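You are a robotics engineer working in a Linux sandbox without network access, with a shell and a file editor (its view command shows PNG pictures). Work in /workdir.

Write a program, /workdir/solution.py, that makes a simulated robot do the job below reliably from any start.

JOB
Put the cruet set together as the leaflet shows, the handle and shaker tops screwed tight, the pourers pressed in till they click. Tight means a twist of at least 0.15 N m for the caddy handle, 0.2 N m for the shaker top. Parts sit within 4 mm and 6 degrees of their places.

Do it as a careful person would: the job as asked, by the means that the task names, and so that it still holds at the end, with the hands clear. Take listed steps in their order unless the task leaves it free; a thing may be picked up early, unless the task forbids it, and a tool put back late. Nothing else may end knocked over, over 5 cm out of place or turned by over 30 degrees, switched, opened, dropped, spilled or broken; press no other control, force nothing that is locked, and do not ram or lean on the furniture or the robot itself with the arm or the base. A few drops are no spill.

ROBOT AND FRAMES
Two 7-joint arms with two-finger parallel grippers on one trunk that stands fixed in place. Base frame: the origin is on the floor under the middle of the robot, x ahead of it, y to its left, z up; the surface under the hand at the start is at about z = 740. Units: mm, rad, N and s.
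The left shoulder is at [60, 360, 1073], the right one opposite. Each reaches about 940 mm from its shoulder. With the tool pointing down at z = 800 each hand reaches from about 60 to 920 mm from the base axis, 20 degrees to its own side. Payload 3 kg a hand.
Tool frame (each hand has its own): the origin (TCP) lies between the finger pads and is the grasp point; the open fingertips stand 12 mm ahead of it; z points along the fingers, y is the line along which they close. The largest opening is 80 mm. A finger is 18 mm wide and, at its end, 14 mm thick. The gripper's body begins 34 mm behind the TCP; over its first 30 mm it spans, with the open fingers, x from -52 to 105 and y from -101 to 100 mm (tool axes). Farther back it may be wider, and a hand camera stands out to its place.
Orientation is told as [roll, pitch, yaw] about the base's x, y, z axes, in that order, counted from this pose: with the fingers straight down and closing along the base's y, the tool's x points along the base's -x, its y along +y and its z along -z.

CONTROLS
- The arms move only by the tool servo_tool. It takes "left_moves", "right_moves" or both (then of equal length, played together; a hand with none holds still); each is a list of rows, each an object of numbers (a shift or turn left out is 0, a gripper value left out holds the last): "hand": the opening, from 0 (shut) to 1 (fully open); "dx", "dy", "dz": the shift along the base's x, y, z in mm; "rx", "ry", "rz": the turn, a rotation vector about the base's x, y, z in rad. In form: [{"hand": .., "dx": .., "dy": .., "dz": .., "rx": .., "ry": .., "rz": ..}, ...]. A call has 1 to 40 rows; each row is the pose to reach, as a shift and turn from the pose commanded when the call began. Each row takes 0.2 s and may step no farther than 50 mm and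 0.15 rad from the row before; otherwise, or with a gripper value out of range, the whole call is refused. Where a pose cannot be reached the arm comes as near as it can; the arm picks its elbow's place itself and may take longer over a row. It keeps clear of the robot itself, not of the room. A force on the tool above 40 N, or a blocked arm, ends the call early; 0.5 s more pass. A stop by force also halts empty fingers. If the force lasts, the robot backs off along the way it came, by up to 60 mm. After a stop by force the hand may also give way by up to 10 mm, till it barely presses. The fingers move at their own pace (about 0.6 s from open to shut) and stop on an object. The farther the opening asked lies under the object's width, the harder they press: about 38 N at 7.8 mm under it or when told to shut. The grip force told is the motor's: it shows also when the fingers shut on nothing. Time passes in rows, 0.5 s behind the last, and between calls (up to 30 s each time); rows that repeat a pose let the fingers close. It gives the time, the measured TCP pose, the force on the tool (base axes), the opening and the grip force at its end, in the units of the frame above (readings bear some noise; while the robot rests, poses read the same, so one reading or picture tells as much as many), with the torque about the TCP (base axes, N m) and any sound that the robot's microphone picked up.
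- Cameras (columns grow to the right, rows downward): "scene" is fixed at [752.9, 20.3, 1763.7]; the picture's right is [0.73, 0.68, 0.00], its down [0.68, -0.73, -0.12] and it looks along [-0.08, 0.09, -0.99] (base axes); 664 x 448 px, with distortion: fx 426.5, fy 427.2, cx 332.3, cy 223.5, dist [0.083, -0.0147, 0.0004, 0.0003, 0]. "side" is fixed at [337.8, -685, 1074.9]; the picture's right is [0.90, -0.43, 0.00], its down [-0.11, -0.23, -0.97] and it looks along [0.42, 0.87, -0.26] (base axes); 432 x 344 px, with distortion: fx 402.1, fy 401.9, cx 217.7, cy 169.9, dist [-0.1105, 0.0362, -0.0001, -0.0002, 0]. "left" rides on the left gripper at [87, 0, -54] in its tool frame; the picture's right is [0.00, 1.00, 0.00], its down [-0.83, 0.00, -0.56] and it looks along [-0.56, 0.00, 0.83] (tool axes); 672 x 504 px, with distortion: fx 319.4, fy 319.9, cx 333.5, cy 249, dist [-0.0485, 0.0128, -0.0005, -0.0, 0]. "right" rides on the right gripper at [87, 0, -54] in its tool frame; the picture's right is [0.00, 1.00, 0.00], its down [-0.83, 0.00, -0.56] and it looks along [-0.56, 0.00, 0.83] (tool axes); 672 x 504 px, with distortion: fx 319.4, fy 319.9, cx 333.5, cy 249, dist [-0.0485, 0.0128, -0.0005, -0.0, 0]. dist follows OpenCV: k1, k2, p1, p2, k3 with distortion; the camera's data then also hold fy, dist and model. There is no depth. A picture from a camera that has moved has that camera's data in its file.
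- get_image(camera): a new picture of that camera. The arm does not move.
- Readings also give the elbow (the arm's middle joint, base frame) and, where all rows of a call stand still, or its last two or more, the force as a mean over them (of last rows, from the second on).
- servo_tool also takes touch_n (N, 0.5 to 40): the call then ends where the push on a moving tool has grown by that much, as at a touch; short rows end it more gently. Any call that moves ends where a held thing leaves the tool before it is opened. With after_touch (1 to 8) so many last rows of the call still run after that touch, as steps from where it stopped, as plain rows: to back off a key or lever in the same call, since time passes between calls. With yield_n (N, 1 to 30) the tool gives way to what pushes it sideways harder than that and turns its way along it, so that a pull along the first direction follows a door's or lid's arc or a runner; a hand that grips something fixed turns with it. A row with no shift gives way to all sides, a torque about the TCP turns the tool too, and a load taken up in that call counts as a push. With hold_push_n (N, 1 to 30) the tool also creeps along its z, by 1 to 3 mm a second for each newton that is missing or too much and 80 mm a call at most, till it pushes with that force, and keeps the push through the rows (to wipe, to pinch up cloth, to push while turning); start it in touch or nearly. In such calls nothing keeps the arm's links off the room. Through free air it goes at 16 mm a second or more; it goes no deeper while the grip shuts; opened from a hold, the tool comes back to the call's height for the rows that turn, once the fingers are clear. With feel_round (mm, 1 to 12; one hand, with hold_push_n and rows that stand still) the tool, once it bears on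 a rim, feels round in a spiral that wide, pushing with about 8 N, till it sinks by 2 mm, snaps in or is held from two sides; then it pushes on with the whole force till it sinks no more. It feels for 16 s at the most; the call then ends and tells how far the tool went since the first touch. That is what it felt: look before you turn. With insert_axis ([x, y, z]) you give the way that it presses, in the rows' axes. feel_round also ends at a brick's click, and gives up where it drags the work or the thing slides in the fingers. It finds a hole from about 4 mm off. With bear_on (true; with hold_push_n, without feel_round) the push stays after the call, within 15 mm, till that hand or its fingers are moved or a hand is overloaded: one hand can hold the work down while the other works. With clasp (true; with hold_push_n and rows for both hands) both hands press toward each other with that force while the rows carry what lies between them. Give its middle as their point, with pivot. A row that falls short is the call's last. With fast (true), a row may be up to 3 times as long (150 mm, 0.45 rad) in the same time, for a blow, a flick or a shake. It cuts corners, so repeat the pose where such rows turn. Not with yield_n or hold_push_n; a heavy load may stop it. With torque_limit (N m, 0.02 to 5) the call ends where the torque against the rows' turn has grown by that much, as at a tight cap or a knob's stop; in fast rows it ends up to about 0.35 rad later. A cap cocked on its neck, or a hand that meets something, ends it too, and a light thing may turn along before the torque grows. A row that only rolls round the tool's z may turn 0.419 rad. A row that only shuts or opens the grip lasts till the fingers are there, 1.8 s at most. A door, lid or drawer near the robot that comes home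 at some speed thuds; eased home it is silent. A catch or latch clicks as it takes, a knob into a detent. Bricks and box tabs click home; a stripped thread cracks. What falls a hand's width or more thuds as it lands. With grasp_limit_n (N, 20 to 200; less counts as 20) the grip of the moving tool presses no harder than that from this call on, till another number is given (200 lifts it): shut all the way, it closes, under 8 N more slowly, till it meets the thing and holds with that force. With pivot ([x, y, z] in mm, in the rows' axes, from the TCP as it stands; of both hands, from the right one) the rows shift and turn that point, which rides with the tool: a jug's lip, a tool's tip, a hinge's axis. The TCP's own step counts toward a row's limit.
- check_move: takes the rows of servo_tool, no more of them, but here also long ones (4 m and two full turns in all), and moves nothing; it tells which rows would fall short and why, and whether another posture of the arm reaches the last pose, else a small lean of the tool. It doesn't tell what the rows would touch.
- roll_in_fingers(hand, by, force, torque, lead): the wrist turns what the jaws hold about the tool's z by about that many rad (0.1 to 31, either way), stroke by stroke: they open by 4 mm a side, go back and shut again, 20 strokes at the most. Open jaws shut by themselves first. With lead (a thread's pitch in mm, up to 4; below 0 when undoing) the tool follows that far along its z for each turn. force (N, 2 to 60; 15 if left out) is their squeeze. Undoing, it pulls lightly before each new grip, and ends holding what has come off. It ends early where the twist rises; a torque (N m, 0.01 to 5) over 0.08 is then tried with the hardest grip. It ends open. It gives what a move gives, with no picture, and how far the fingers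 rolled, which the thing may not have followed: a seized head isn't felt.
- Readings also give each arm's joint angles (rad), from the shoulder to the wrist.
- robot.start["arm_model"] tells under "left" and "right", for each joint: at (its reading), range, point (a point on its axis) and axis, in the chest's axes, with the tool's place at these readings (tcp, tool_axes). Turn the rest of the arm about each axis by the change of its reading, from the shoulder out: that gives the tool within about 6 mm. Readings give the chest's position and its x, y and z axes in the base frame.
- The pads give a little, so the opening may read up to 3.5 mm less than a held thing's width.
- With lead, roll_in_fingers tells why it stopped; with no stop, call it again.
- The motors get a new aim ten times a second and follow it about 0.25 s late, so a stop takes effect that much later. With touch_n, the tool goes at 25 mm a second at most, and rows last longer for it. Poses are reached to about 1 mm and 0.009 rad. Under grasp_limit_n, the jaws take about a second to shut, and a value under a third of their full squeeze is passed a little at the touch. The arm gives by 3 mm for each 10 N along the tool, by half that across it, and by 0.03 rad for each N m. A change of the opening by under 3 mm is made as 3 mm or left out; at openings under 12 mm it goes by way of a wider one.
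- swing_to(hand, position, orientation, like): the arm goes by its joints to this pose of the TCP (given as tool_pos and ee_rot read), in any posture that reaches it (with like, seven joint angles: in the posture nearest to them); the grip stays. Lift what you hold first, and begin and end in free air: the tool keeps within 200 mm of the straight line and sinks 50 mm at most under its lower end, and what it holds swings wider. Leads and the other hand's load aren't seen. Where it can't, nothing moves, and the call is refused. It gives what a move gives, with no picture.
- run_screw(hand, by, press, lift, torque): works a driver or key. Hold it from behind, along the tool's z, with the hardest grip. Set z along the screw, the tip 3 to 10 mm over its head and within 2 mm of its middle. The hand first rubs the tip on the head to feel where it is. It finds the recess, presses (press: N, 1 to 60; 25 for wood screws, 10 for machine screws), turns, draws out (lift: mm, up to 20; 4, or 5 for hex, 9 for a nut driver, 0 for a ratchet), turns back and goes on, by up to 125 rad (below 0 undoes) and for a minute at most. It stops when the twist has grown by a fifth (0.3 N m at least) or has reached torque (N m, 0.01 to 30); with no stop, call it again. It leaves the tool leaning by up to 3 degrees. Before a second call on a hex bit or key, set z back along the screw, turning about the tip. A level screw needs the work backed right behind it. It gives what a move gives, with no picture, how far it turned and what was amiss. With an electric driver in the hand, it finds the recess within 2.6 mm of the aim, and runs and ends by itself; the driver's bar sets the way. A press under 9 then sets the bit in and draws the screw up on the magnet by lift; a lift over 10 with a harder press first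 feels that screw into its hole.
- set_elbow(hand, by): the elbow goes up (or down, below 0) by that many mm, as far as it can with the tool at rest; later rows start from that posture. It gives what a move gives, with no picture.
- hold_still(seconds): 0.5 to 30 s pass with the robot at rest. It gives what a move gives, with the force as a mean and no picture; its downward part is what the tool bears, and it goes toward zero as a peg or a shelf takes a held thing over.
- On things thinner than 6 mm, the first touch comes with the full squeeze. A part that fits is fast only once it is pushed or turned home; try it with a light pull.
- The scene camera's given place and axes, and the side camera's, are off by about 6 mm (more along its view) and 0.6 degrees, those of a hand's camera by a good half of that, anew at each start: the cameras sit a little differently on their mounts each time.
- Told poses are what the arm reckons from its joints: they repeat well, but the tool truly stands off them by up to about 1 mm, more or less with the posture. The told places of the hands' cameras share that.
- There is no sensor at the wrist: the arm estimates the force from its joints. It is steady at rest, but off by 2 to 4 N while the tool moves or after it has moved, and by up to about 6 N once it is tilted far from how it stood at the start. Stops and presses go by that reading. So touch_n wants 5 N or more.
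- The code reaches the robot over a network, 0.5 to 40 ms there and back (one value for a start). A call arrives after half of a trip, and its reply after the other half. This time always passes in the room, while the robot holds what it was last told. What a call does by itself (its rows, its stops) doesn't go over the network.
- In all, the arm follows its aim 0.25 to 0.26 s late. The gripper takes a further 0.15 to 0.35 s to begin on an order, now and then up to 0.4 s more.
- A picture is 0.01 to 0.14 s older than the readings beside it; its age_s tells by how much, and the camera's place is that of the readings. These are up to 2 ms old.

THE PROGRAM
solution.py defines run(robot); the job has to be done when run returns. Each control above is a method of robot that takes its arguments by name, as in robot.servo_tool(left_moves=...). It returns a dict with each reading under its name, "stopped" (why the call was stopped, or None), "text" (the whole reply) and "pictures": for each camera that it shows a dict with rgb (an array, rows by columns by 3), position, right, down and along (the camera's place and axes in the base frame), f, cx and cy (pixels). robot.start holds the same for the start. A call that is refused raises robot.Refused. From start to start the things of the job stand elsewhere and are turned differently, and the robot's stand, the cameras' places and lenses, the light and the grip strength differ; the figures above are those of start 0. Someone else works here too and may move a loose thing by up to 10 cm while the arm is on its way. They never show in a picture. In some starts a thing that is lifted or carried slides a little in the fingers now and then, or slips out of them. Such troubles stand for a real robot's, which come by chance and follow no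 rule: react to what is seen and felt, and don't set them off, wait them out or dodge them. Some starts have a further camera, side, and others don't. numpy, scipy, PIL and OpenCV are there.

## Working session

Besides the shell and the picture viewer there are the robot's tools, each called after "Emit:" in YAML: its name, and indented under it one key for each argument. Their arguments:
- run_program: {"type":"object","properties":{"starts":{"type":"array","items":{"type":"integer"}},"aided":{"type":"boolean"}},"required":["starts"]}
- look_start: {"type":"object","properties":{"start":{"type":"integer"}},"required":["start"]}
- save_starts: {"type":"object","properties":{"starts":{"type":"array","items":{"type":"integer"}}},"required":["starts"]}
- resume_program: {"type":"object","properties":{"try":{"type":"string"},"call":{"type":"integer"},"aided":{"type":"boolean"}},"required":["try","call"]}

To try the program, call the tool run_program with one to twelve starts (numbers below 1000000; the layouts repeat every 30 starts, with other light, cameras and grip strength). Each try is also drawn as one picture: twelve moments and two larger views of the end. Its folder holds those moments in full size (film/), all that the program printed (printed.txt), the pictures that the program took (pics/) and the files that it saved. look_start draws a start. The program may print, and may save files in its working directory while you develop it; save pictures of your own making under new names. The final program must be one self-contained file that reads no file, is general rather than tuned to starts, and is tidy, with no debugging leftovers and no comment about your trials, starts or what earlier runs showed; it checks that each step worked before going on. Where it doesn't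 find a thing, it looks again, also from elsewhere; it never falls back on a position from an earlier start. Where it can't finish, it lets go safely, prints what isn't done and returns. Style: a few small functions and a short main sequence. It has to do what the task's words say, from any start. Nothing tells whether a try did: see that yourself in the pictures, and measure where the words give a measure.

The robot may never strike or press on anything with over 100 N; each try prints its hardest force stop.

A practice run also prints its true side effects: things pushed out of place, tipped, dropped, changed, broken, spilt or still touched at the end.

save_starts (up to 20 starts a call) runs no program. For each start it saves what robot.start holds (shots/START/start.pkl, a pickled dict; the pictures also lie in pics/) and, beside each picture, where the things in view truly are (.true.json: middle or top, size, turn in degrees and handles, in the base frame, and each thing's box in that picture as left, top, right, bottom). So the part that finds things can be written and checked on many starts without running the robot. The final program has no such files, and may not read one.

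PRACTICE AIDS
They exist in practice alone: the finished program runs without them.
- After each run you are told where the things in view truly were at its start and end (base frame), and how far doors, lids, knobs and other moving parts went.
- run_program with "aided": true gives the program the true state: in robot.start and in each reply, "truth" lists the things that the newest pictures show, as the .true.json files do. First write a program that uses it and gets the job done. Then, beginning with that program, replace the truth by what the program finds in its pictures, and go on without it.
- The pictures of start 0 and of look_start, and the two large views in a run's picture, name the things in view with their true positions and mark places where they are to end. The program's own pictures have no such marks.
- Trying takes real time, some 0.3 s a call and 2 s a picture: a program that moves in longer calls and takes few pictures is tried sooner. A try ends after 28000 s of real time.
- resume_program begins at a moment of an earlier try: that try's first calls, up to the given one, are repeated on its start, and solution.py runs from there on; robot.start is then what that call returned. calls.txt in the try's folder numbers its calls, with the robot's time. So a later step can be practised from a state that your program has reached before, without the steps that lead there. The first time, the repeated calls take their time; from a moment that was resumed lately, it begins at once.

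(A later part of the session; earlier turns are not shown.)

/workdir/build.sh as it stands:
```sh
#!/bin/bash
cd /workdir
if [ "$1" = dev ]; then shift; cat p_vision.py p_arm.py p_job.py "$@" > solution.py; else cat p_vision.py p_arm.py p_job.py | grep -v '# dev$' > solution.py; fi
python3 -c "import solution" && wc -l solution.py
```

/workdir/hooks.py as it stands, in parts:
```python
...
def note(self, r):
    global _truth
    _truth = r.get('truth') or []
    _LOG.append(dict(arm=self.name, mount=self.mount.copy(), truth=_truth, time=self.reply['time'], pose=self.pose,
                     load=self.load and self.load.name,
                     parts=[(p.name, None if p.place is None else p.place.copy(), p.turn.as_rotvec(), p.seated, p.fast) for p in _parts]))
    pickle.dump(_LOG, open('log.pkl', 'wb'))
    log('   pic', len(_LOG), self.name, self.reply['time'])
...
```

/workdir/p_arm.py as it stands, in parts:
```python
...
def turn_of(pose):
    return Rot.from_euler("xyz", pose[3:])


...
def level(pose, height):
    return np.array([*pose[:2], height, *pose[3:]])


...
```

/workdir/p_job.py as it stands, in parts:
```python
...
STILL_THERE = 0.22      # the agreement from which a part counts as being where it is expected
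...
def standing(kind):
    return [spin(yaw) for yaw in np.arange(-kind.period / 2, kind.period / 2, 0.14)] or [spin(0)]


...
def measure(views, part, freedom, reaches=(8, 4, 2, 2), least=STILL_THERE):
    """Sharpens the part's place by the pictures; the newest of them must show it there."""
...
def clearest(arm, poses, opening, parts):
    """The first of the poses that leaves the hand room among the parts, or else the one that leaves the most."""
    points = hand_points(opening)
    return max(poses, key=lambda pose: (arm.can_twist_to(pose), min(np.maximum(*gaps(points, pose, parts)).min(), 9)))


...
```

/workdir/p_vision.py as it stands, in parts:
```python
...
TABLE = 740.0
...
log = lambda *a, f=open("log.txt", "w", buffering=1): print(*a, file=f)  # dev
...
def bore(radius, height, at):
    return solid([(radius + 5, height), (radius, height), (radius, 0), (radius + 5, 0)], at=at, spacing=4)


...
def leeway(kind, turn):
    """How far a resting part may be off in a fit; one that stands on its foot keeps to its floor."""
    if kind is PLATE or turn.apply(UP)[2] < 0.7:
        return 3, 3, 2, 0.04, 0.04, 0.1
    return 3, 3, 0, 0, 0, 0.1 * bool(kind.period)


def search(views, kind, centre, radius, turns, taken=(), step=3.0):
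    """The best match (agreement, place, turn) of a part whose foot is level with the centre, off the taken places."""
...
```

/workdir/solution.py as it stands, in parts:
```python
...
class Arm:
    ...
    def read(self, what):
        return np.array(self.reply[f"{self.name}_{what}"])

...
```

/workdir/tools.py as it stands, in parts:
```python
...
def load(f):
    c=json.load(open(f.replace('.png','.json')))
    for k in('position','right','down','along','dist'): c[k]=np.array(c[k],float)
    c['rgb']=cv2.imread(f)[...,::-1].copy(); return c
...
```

View /workdir/runs/032_start3/film.png

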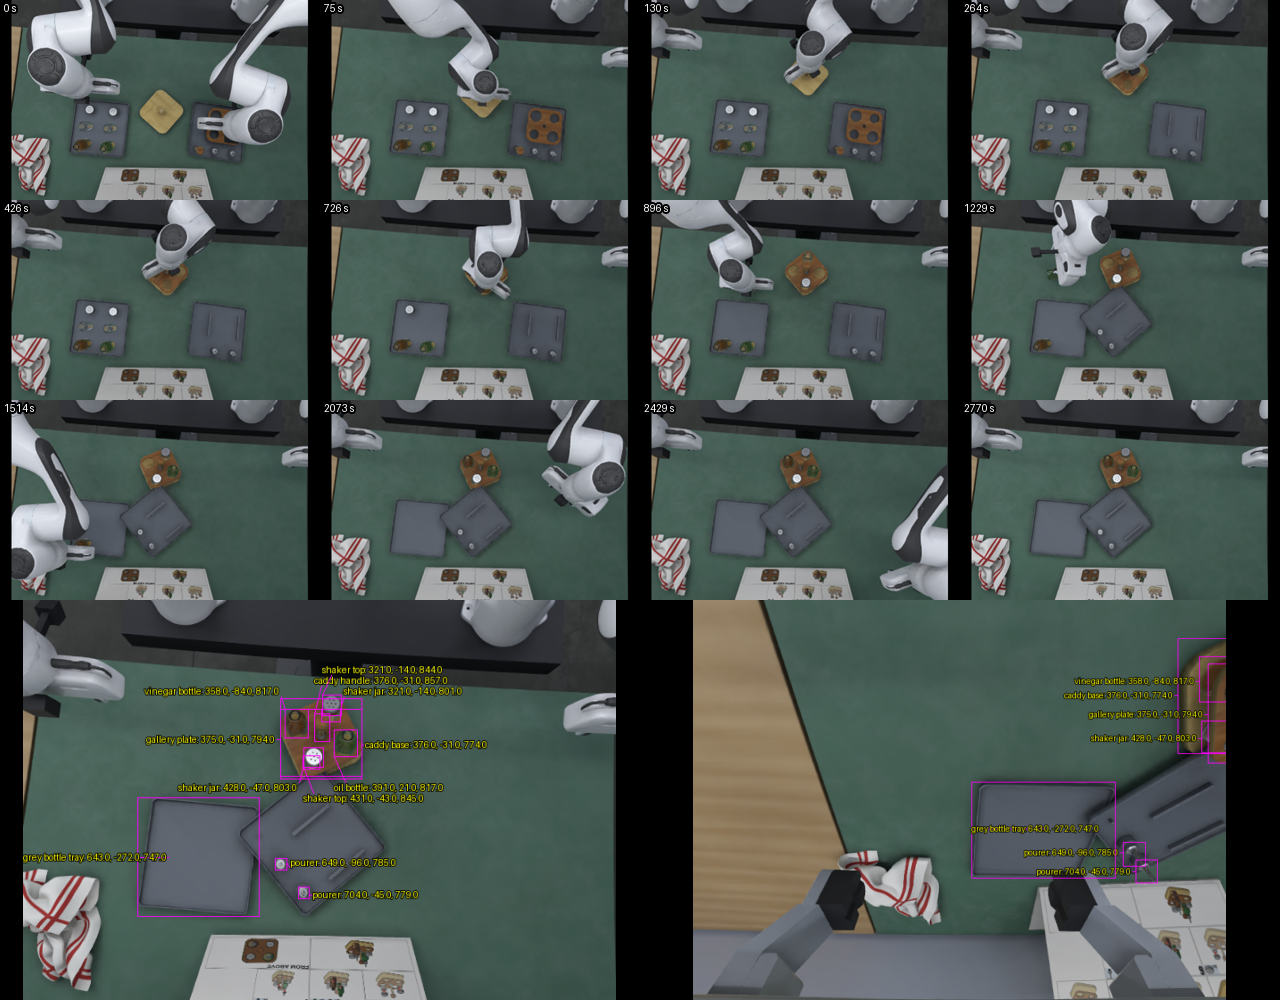

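```bash
cd /workdir && grep -n "=====\|TROUBLE\|DROP" runs/032_start3/log.txt | cut -c1-150
```

```text
93:===== gallery plate 130.2
133:===== handle 195.5
244:===== first jar 113.2
286:===== second jar 542.4
326:===== top of the first jar 631.0
421:===== top of the second jar 809.8
445:DROP top of the second jar [ 461.5  -230.3   783.6    -0.01    0.      1.51]
446:TROUBLE the top of the second jar slipped in the fingers
447:===== top of the second jar 862.4
541:===== oil bottle 1064.3
566:DROP oil bottle [ 645.3  -127.1   886.4    -0.     -0.      0.29]
567:TROUBLE the oil bottle slipped in the fingers
568:===== oil bottle 1112.9
731:TROUBLE the oil bottle does not go into its place
734:===== oil bottle 1406.0
782:===== vinegar bottle 1494.9
820:===== pourer of the oil bottle 1369.7
865:TROUBLE the pourer of the oil bottle is not where it was
866:===== pourer of the oil bottle 1622.6
987:TROUBLE the pourer of the oil bottle is not to be seen
988:===== pourer of the oil bottle 1736.2
1109:TROUBLE the pourer of the oil bottle is not to be seen
1110:===== pourer of the oil bottle 1859.4
1231:TROUBLE the pourer of the oil bottle is not to be seen
1232:===== pourer of the oil bottle 1981.3
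1353:TROUBLE the pourer of the oil bottle is not to be seen
1354:===== pourer of the oil bottle 2113.9
1475:TROUBLE the pourer of the oil bottle is not to be seen
1476:===== pourer of the oil bottle 2233.1
1597:TROUBLE the pourer of the oil bottle is not to be seen
1598:===== pourer of the oil bottle 2361.1
1719:TROUBLE the pourer of the oil bottle is not to be seen
1720:===== pourer of the oil bottle 2491.9
1841:TROUBLE the pourer of the oil bottle is not to be seen
1842:===== pourer of the oil bottle 2633.9
1963:TROUBLE the pourer of the oil bottle is not to be seen
```

```bash
cd /workdir && python3 - <<'E'
import pickle,numpy as np
L=pickle.load(open('runs/032_start3/log.pkl','rb'))
last=None
for i,e in enumerate(L):
    t=[(x['name'],np.round(x['centre']).astype(int).tolist(),x.get('yaw')) for x in e['truth'] if x['name'] in('grey caddy tray','pourer')]
    if t and t!=last and 700<e['time']<1500: print(i+1,e['arm'],round(e['time']),e['load'],np.round(e['pose'],1),t); last=t
E
sed -n 440,640p runs/032_start3/log.txt | grep -v "search\|   pic" | cut -c1-210
```

```text
95 right 702 None [ 4.44e+02 -4.40e+00  8.52e+02  0.00e+00 -0.00e+00  5.00e-01] [('pourer', [711, 295, 775], 86.0), ('pourer', [706, 220, 775], 86.0), ('grey caddy tray', [624, 231, 750], -94.0)]
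160 right 1218 None [ 3.759e+02 -2.747e+02  9.062e+02  0.000e+00 -0.000e+00 -2.000e-01] [('pourer', [704, -45, 779], 36.0), ('pourer', [649, -96, 785], 44.0), ('grey caddy tray', [595, -34, 760], -137.0)]
   measure top of the second jar 0.69 [ 570.25 -320.1   745.  ] [0.17 0.06 0.  ] [0. 0. 0.]
     T top of the second jar err [1.25 0.9  0.  ] true [569.0, -321.0, 754.0] yaw 89.0 tilt 0
 grasp top of the second jar 837.6 [ 569.7 -319.9  760.1   -0.     0.    -0. ] 37.3 36.9
 carry top of the second jar 837.6 [783 783 783 783 783 783 783 783 783 783 783 783 796 819 783 803 875 875 875 868] [334.31  -2.35   0.    -0.     0.     3.67]
DROP top of the second jar [ 461.5  -230.3   783.6    -0.01    0.      1.51]
TROUBLE the top of the second jar slipped in the fingers
===== top of the second jar 862.4
 caddy 0.58 [389.05  -3.16 790.08] [  0.26  -0.61 -46.36]
   seat top of the second jar 0.35 [ 0.13 -0.49  2.88] [  0.     0.   -46.36] False False
   seat second jar 0.7 [-0.12 -0.49  0.  ] [  0.     0.   -46.36] True True
     T second jar err [-0.2   0.66  0.  ] true [334.0, -3.0, 801.0] yaw -61.0 tilt 0
     T top of the second jar err [-3.25  6.04 62.9 ] true [465.0, -236.0, 749.0] yaw 175.0 tilt 0
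 sighted top of the second jar 130 0.75 [ 465.57 -235.72  740.  ] [0. 0. 1.]
     T top of the second jar err [0.57 0.28 0.  ] true [465.0, -236.0, 749.0] yaw 175.0 tilt 0
   measure top of the second jar 0.73 [ 465.47 -235.32  740.  ] [-0.11  0.4   0.  ] [0. 0. 0.]
     T top of the second jar err [0.47 0.68 0.  ] true [465.0, -236.0, 749.0] yaw 175.0 tilt 0
   measure top of the second jar 0.68 [ 466.  -235.4  740. ] [ 0.53 -0.08  0.  ] [0. 0. 0.]
     T top of the second jar err [1.  0.6 0. ] true [465.0, -236.0, 749.0] yaw 175.0 tilt 0
   measure top of the second jar 0.71 [ 465.86 -235.32  740.  ] [-0.13  0.08  0.  ] [0. 0. 0.]
     T top of the second jar err [0.86 0.68 0.  ] true [465.0, -236.0, 749.0] yaw 175.0 tilt 0
 grasp top of the second jar 900.4 [ 466.3  -235.1   754.4    -0.      0.     -0.01] 37.0 37.3
 carry top of the second jar 900.4 [782 782 782 782 782 782 782 782 782 782 782 796 819 819 782 803 875 875 875 867] [333.42  -2.56   0.    -0.     0.     3.67]
   measure top of the second jar 0.73 [333.86  -2.61 860.55] [0.12 0.17 0.15] [-0.14  0.12  0.  ]
     T top of the second jar err [-0.1   0.42  0.55] true [334.0, -3.0, 869.0] yaw 26.0 tilt 0
   slid [0.12 0.17 0.15]
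   stop 937.3 [333.7   -1.7  853.5   -0.     0.01   3.67] [-0.9 -0.9  3.2] stopped in row 8 (right hand): the force on the tool changed by as much as was asked; the commanded pose now lies on the row's line, as
 set_down top of the second jar 937.3 True [0.46 1.07 0.26]
   stroke 940.2 9 1.1 0.35 [333.8   -1.3  853.    -0.01   0.01   2.58] [-0.1  0.7  6.5] [0.31 0.2  0.05]
   measure top of the second jar 0.79 [334.02  -2.85 838.84] [ 0.92 -0.35 -0.42] [0. 0. 0.]
     T top of the second jar err [-0.    1.15  0.84] true [334.0, -4.0, 847.0] yaw -37.0 tilt 0
   stroke 949.9 9 1.1 0.35 [333.6   -1.6  851.2   -0.    -0.01   2.57] [-0.6 -2.3  8. ] [ 0.12  0.11 -0.04]
   measure top of the second jar 0.77 [333.78  -2.72 838.87] [ 0.28 -0.12  0.03] [0. 0. 0.]
     T top of the second jar err [-0.24  1.28  0.87] true [334.0, -4.0, 847.0] yaw -100.0 tilt 0
   stroke 958.9 9 1.1 0.35 [333.5   -2.1  851.6   -0.01   0.     2.58] [-3.  -1.8 10.9] [ 0.04 -0.17  0.04]
   measure top of the second jar 0.75 [333.69  -2.47 838.36] [-0.01  0.33 -0.5 ] [0. 0. 0.]
     T top of the second jar err [0.67 0.53 0.36] true [333.0, -3.0, 847.0] yaw -163.0 tilt 0
   stroke 967.7 9 1.1 0.35 [333.9   -2.2  851.4   -0.     0.     2.58] [ 0.3 -0.7  7. ] [-0.09 -0.04 -0.04]
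   measure top of the second jar 0.78 [333.27  -1.87 837.94] [-0.63  1.43 -0.42] [0. 0. 0.]
     T top of the second jar err [0.25 1.13 0.94] true [333.0, -3.0, 846.0] yaw 134.0 tilt 0
   stroke 977.2 9 1.1 0.35 [333.5   -1.2  850.7    0.    -0.01   2.58] [ 0.3 -0.7  8.1] [ 0.12  0.26 -0.03]
   measure top of the second jar 0.74 [333.58  -2.21 837.44] [ 0.48 -0.01 -0.5 ] [0. 0. 0.]
     T top of the second jar err [0.56 0.79 0.44] true [333.0, -3.0, 846.0] yaw 71.0 tilt 0
   stroke 987.4 9 1.1 0.35 [333.5   -1.3  851.8   -0.     0.     2.57] [-0.1 -3.8  8.2] [ 0.14  0.06 -0.12]
   measure top of the second jar 0.74 [333.29  -1.61 837.05] [-0.11 -0.21 -0.39] [0. 0. 0.]
     T top of the second jar err [0.27 1.39 1.05] true [333.0, -3.0, 845.0] yaw 9.0 tilt 0
   stroke 997.1 9 1.09 0.35 [333.8   -0.8  850.7   -0.01   0.     2.58] [-0.1 -4.4 10.7] [ 0.17 -0.03 -0.08]
   measure top of the second jar 0.74 [333.42  -2.15 836.77] [ 0.02 -0.95 -0.29] [0. 0. 0.]
     T top of the second jar err [0.4  0.85 0.77] true [333.0, -3.0, 845.0] yaw -54.0 tilt 0
   stroke 1006.7 9 1.1 0.35 [333.6   -2.   851.3    0.    -0.     2.58] [ 0.8 -1.  10.6] [-0.02  0.11 -0.04]
   measure top of the second jar 0.74 [333.23  -2.2  836.17] [ 0.33  0.4  -0.6 ] [0. 0. 0.]
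     T top of the second jar err [0.21 0.8  1.17] true [333.0, -3.0, 844.0] yaw -117.0 tilt 0
   stroke 1015.5 9 0.85 0.35 [333.8   -2.   851.3   -0.     0.     2.82] [0.7 0.4 6.3] [ 0.2  -0.06 -0.14]
   measure top of the second jar 0.75 [333.33  -2.91 835.89] [ 0.43  0.09 -0.27] [0. 0. 0.]
     T top of the second jar err [0.31 1.09 0.89] true [333.0, -4.0, 844.0] yaw -166.0 tilt 0
   stop 1024.6 [333.3   -1.4  851.    -0.     0.01   3.25] [-0.2 -2.3  4. ] stopped in row 8 (right hand): the torque grew by the amount asked; the commanded pose is now the measured one []
   stroke 1024.6 22 0.42 0.3 [333.3   -1.4  851.    -0.     0.01   3.25] [-0.2 -2.3  4. ] [ 0.04 -0.04  0.15]
   measure top of the second jar 0.76 [333.12  -1.64 835.73] [-0.18 -0.24 -0.16] [0. 0. 0.]
     T top of the second jar err [0.1  0.36 0.73] true [333.0, -2.0, 844.0] yaw 170.0 tilt 0
   stop 1033.1 [333.7   -0.9  851.5    0.     0.     3.42] [ 0.5 -1.3  2.7] stopped in row 7 (right hand): the torque grew by the amount asked; the commanded pose is now the measured one []
   stroke 1033.1 22 0.25 0.3 [333.7   -0.9  851.5    0.     0.     3.42] [ 0.5 -1.3  2.7] [-0.01  0.12 -0.08]
   measure top of the second jar 0.77 [333.58  -1.01 835.76] [-0.12 -0.11  0.03] [0. 0. 0.]
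     T top of the second jar err [0.56 0.99 0.76] true [333.0, -2.0, 844.0] yaw 156.0 tilt 0
   stroke 1041.2 22 0.49 0.9 [333.9   -0.7  850.6   -0.     0.     3.18] [-0.8 -5.3 21.8] [0.02 0.07 0.27]
   measure top of the second jar 0.78 [333.21  -1.26 835.68] [ 0.41  0.84 -0.08] [0. 0. 0.]
     T top of the second jar err [0.19 0.74 0.68] true [333.0, -2.0, 844.0] yaw 130.0 tilt 0
   stroke 1049.3 22 0.5 0.9 [333.6   -0.8  850.7   -0.     0.01   3.18] [-0.5 -2.6 20. ] [0.04 0.   0.11]
 caddy 0.55 [389.23  -3.19 790.29] [  0.39  -0.71 -46.48]
   seat top of the second jar 0.81 [-0.73 -0.05  0.43] [  0.     0.   -46.48] True True
     T second jar err [1.1  1.24 0.  ] true [333.0, -3.0, 801.0] yaw -168.0 tilt 0
     T top of the second jar err [0.37 1.19 0.43] true [333.0, -3.0, 844.0] yaw 104.0 tilt 0
===== oil bottle 1064.3
 caddy 0.56 [389.08  -3.16 790.17] [  0.17  -0.54 -46.43]
     T gallery plate err [0.08 0.84 0.  ] true [389.0, -4.0, 794.0] yaw -46.0 tilt 0
     T oil bottle err [1.07 0.4  0.  ] true [717.0, -224.0, 806.0] yaw 89.0 tilt 0
 sighted oil bottle 6 0.62 [ 717.59 -223.36  745.  ] [0. 0. 1.]
 sighted vinegar bottle 6 0.62 [ 715.31 -323.35  745.  ] [0. 0. 1.]
     T oil bottle err [0.59 0.64 0.  ] true [717.0, -224.0, 806.0] yaw 89.0 tilt 0
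   measure oil bottle 0.53 [ 717.33 -223.21  745.  ] [-0.26  0.15  0.  ] [0. 0. 0.]
     T oil bottle err [0.33 0.79 0.  ] true [717.0, -224.0, 806.0] yaw 89.0 tilt 0
   measure oil bottle 0.6 [ 717.29 -223.15  745.  ] [-0.03  0.06  0.  ] [0. 0. 0.]
     T oil bottle err [0.29 0.85 0.  ] true [717.0, -224.0, 806.0] yaw 89.0 tilt 0
   measure oil bottle 0.63 [ 717.32 -223.17  745.  ] [ 0.03 -0.02  0.  ] [0. 0. 0.]
     T oil bottle err [0.32 0.83 0.  ] true [717.0, -224.0, 806.0] yaw 89.0 tilt 0
 grasp oil bottle 1087.6 [ 717.  -223.   863.3   -0.    -0.     0. ] 22.7 37.4
 carry oil bottle 1087.6 [886 886 886 886 886 886 886 886 886 886 886 886 886 886 886 886 886 923 923 923 923] [390.29  51.7    0.    -0.    -0.     1.  ]
DROP oil bottle [ 645.3  -127.1   886.4    -0.     -0.      0.29]
TROUBLE the oil bottle slipped in the fingers
===== oil bottle 1112.9
 caddy 0.55 [389.05  -3.23 790.28] [  0.48  -0.9  -46.45]
   seat oil bottle 0.07 [0.   0.29 0.  ] [  0.     0.   -46.45] False False
     T gallery plate err [0.05 0.77 0.  ] true [389.0, -4.0, 794.0] yaw -46.0 tilt 0
     T oil bottle err [  29.32 -216.44  100.6 ] true [616.0, 90.0, 763.0] yaw -94.0 tilt 90
 sighted oil bottle 130 0.02 [614.61  -9.14 745.  ] [0. 0. 1.]
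 sighted oil bottle 130 0.0 [625.91  -3.53 745.  ] [0. 0. 1.]
 sighted oil bottle 130 0.0 [ 645.32 -126.44  745.  ] [0. 0. 1.]
 sighted oil bottle 130 0.0 [ 815.32 -126.44  745.  ] [0. 0. 1.]
 sighted oil bottle 130 0.58 [678.13  87.44 763.3 ] [-1.    0.07 -0.02]
     T oil bottle err [ 1.3   1.86 -0.73] true [616.0, 90.0, 763.0] yaw -94.0 tilt 90
   measure oil bottle 0.62 [676.92  86.88 759.99] [-1.21 -0.55 -3.31] [ 0.23  2.73 -0.09]
     T oil bottle err [ 0.11  1.4  -1.13] true [616.0, 90.0, 763.0] yaw -94.0 tilt 90
   measure oil bottle 0.74 [677.36  86.89 760.53] [0.44 0.   0.54] [ 0.44 -0.81  0.33]
     T oil bottle err [ 0.51  1.04 -1.41] true [616.0, 90.0, 763.0] yaw -94.0 tilt 90
   measure oil bottle 0.51 [677.36  86.99 760.87] [0.   0.1  0.34] [ 0.11  0.02 -0.  ]
     T oil bottle err [ 0.51  1.14 -1.05] true [616.0, 90.0, 763.0] yaw -94.0 tilt 90
 grasp oil bottle 1176.6 [596.9   93.   762.3    0.     0.     3.07] 46.7 37.7
 carry oil bottle 1176.6 [792 792 792 792 792 792 792 792 792 792 792 792 792 792 792 792 792 792] [ 405.61 -260.8     0.      0.      0.      1.79]
   stop 1210.2 [ 406.6  -260.7   766.3     0.      0.01    1.8 ] [0.6 0.5 2.8] stopped in row 16 (right hand): the force on the tool changed by as much as was asked; the commanded pose now lies on the row's lin
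```

```bash
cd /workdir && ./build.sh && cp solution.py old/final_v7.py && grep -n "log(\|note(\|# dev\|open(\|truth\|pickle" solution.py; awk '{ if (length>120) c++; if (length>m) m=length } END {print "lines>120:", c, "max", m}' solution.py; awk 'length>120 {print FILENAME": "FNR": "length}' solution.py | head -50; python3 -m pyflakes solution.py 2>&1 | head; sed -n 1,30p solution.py
```

```text
1017 solution.py
lines>120: 9 max 127
solution.py: 105: 125
solution.py: 257: 122
solution.py: 353: 127
solution.py: 544: 122
solution.py: 560: 122
solution.py: 618: 123
solution.py: 681: 121
solution.py: 707: 121
solution.py: 954: 121
python3.13: No module named pyflakes
"""Assembles the cruet set: base, gallery plate, handle, jars, shaker tops, bottles, pourers.

Lengths are in mm and angles in rad. A part's place is the middle of its foot. A hand's pose is
[x, y, z, roll, pitch, yaw]; with all angles at zero the fingers point down and the camera is at the back.
"""
from contextlib import suppress
from dataclasses import dataclass

import cv2
import numpy as np
from scipy.spatial.distance import cdist
from scipy.spatial.transform import Rotation as Rot

UP = np.array([0.0, 0.0, 1.0])
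TABLE = 740.0


def heading(angle):
    return np.array([np.cos(angle), np.sin(angle), 0.0])


def azimuth(vector):
    return np.arctan2(vector[1], vector[0])


def span(vector):
    return np.hypot(vector[0], vector[1])


def wrap(angle, period=2 * np.pi):
```

```bash
cd /workdir && awk 'length>120 {print FNR": "$0}' solution.py; python3 - <<'E'
import ast,re,collections
src=open('solution.py').read();t=ast.parse(src)
used=collections.Counter()
for n in ast.walk(t):
    if isinstance(n,ast.Name) and isinstance(n.ctx,ast.Load): used[n.id]+=1
    if isinstance(n,ast.Attribute) and isinstance(n.ctx,ast.Load): used[n.attr]+=1
for n in ast.walk(t):
    if isinstance(n,(ast.FunctionDef,ast.ClassDef)) and not used[n.name] and not n.name.startswith('__'): print('unused def',n.name)
    if isinstance(n,ast.FunctionDef):
        st={m.id for m in ast.walk(n) if isinstance(m,ast.Name) and isinstance(m.ctx,ast.Store)}|{a.arg for a in n.args.args}
        ld={m.id for m in ast.walk(n) if isinstance(m,ast.Name) and isinstance(m.ctx,ast.Load)}
        if st-ld-{'_'}: print(n.name,'unused',st-ld-{'_'})
print(sorted(((n.end_lineno-n.lineno+1,n.name) for n in ast.walk(t) if isinstance(n,ast.FunctionDef)),reverse=True)[:8])
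E
grep -n -i "start\|trial\|run \|earlier\|debug" solution.py
```

```text
105:                         bore(24.2, 7, (-39, 39)), bore(24.2, 7, (39, -39)), bore(20, 7, (39, 39)), bore(20, 7, (-39, -39))]),
257:     grains = [cv2.GaussianBlur(v.grain, (0, 0), 0.4 * step * v.data["f"] / np.linalg.norm(v.eye - centre)) for v in views]
353:     grids = (np.meshgrid(*(np.linspace(a, b, int(abs(b - a) / 11) + 2) for a, b in zip(box[::2], box[1::2]))) for box in boxes)
544:     """The ways in which the part may rest round a centre: each a level patch (middle, radius) for its foot, and turns."""
560:     score, place, turn = max((search(views, part.kind, *option, taken) for option in options), key=lambda found: found[0])
618:             found += [search(views, kind, level(base.place, TABLE + rise), radius, [t * base.turn for t in standing(kind)])
681:         measure(views, part, leeway(kind, part.turn), least=STILL_THERE if rises[-1] else 0)    # at last it is in shadow
707:     """Carries the held part over these places in short, careful steps, no higher than the things on the way call for."""
954:     turn = turn_of(clearest(arm, poses, kind.width + 16, [p for p in parts if p not in (part, part.host)])) * arm.hold[1]
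unused def run
[(34, 'refine'), (31, 'fit'), (28, 'solid'), (27, 'grasp'), (23, 'locate'), (23, 'bring'), (22, 'search'), (22, 'carry')]
61:    for start, step, face in zip(profile, steps, faces):
63:        for r, z in (start + step * (k + 0.5) / count for k in range(count)):
168:    """How well the picture's edges run along the part's outline, at each of some neighbouring places."""
389:        self.robot, self.name, self.reply = robot, name, robot.start
734:        start = place + 0.55 * np.sqrt(attempt) * heading(2.4 * attempt) + (entry + 3) * UP
735:        arm.move(level(arm.pose, max(arm.pose[2], arm.bringing(start, turn)[2])))
738:            arm.move(arm.pose + share * (arm.bringing(start, turn) - arm.pose), touch_n=8)
```

```bash
cd /workdir && python3 - <<'E'
def sub(f,old,new):
    s=open(f).read(); assert s.count(old)==1,(f,old,s.count(old)); open(f,'w').write(s.replace(old,new))
sub('p_vision.py',"""                        bore(24.2, 7, (-39, 39)), bore(24.2, 7, (39, -39)), bore(20, 7, (39, 39)), bore(20, 7, (-39, -39))]),
""","""                        bore(24.2, 7, (-39, 39)), bore(24.2, 7, (39, -39)),
                        bore(20, 7, (39, 39)), bore(20, 7, (-39, -39))]),
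""")
sub('p_vision.py',"""    grains = [cv2.GaussianBlur(v.grain, (0, 0), 0.4 * step * v.data["f"] / np.linalg.norm(v.eye - centre)) for v in views]
""","""    grains = [cv2.GaussianBlur(view.grain, (0, 0), 0.4 * step * view.data["f"] / np.linalg.norm(view.eye - centre))
              for view in views]
""")
sub('p_arm.py',"""    grids = (np.meshgrid(*(np.linspace(a, b, int(abs(b - a) / 11) + 2) for a, b in zip(box[::2], box[1::2]))) for box in boxes)
""","""    grids = (np.meshgrid(*(np.linspace(a, b, int(abs(b - a) / 11) + 2) for a, b in zip(box[::2], box[1::2])))
             for box in boxes)
""")
sub('p_job.py','''    """The ways in which the part may rest round a centre: each a level patch (middle, radius) for its foot, and turns."""''',
'''    """The ways the part may rest round a centre: each a level patch (middle, radius) for its foot, and its turns."""''')
sub('p_job.py',"for option in options), key=lambda found: found[0])","for option in options), key=lambda f: f[0])")
sub('p_job.py',"""            found += [search(views, kind, level(base.place, TABLE + rise), radius, [t * base.turn for t in standing(kind)])
                      for kind, rise in frames]
""","""            for kind, rise in frames:
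                turns = [turn * base.turn for turn in standing(kind)]
                found.append(search(views, kind, level(base.place, TABLE + rise), radius, turns))
""")
sub('p_job.py',"""        measure(views, part, leeway(kind, part.turn), least=STILL_THERE if rises[-1] else 0)    # at last it is in shadow
""","""        shaded = rises[-1] == 0
        measure(views, part, leeway(kind, part.turn), least=0 if shaded else STILL_THERE)
""")
sub('p_job.py','''    """Carries the held part over these places in short, careful steps, no higher than the things on the way call for."""''',
'''    """Carries the held part over these places in short steps, no higher than the things on the way call for."""''')
sub('p_job.py',"""    turn = turn_of(clearest(arm, poses, kind.width + 16, [p for p in parts if p not in (part, part.host)])) * arm.hold[1]
""","""    others = [p for p in parts if p not in (part, part.host)]
    turn = turn_of(clearest(arm, poses, kind.width + 16, others)) * arm.hold[1]
""")
E
./build.sh dev hooks.py && for s in 0 7 28; do python3 mock.py $s "oil bottle=lie" 2>&1 | tail -3 | cut -c1-120; done; ./build.sh && cp solution.py old/final_v7.py && awk 'length>120' solution.py; grep -c "log(\|note(\|# dev" solution.py; md5sum solution.py
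```

```text
1076 solution.py
The cruet set is assembled.
time 1419.9223844992741 calls 685 hits []
[('caddy ', 0, 0, 0), ('galler', 0, 0, 50), ('oil bo', -3, 55, 16), ('vinega', 3, -55, 16), ('shaker', 55, 3, 16), ('sha
The cruet set is assembled.
time 1426.2413789789484 calls 687 hits []
[('caddy ', 0, 0, 0), ('galler', 0, 0, 50), ('oil bo', 0, 55, 16), ('vinega', 0, -55, 16), ('shaker', 55, 0, 16), ('shak
The cruet set is assembled.
time 1395.941121596716 calls 673 hits []
[('caddy ', 0, 0, 0), ('galler', 0, 0, 50), ('oil bo', -8, 55, 16), ('vinega', 8, -55, 16), ('shaker', 55, 8, 16), ('sha
1023 solution.py
0
e98ca82846c76f219b40e5a291725716  solution.py
```

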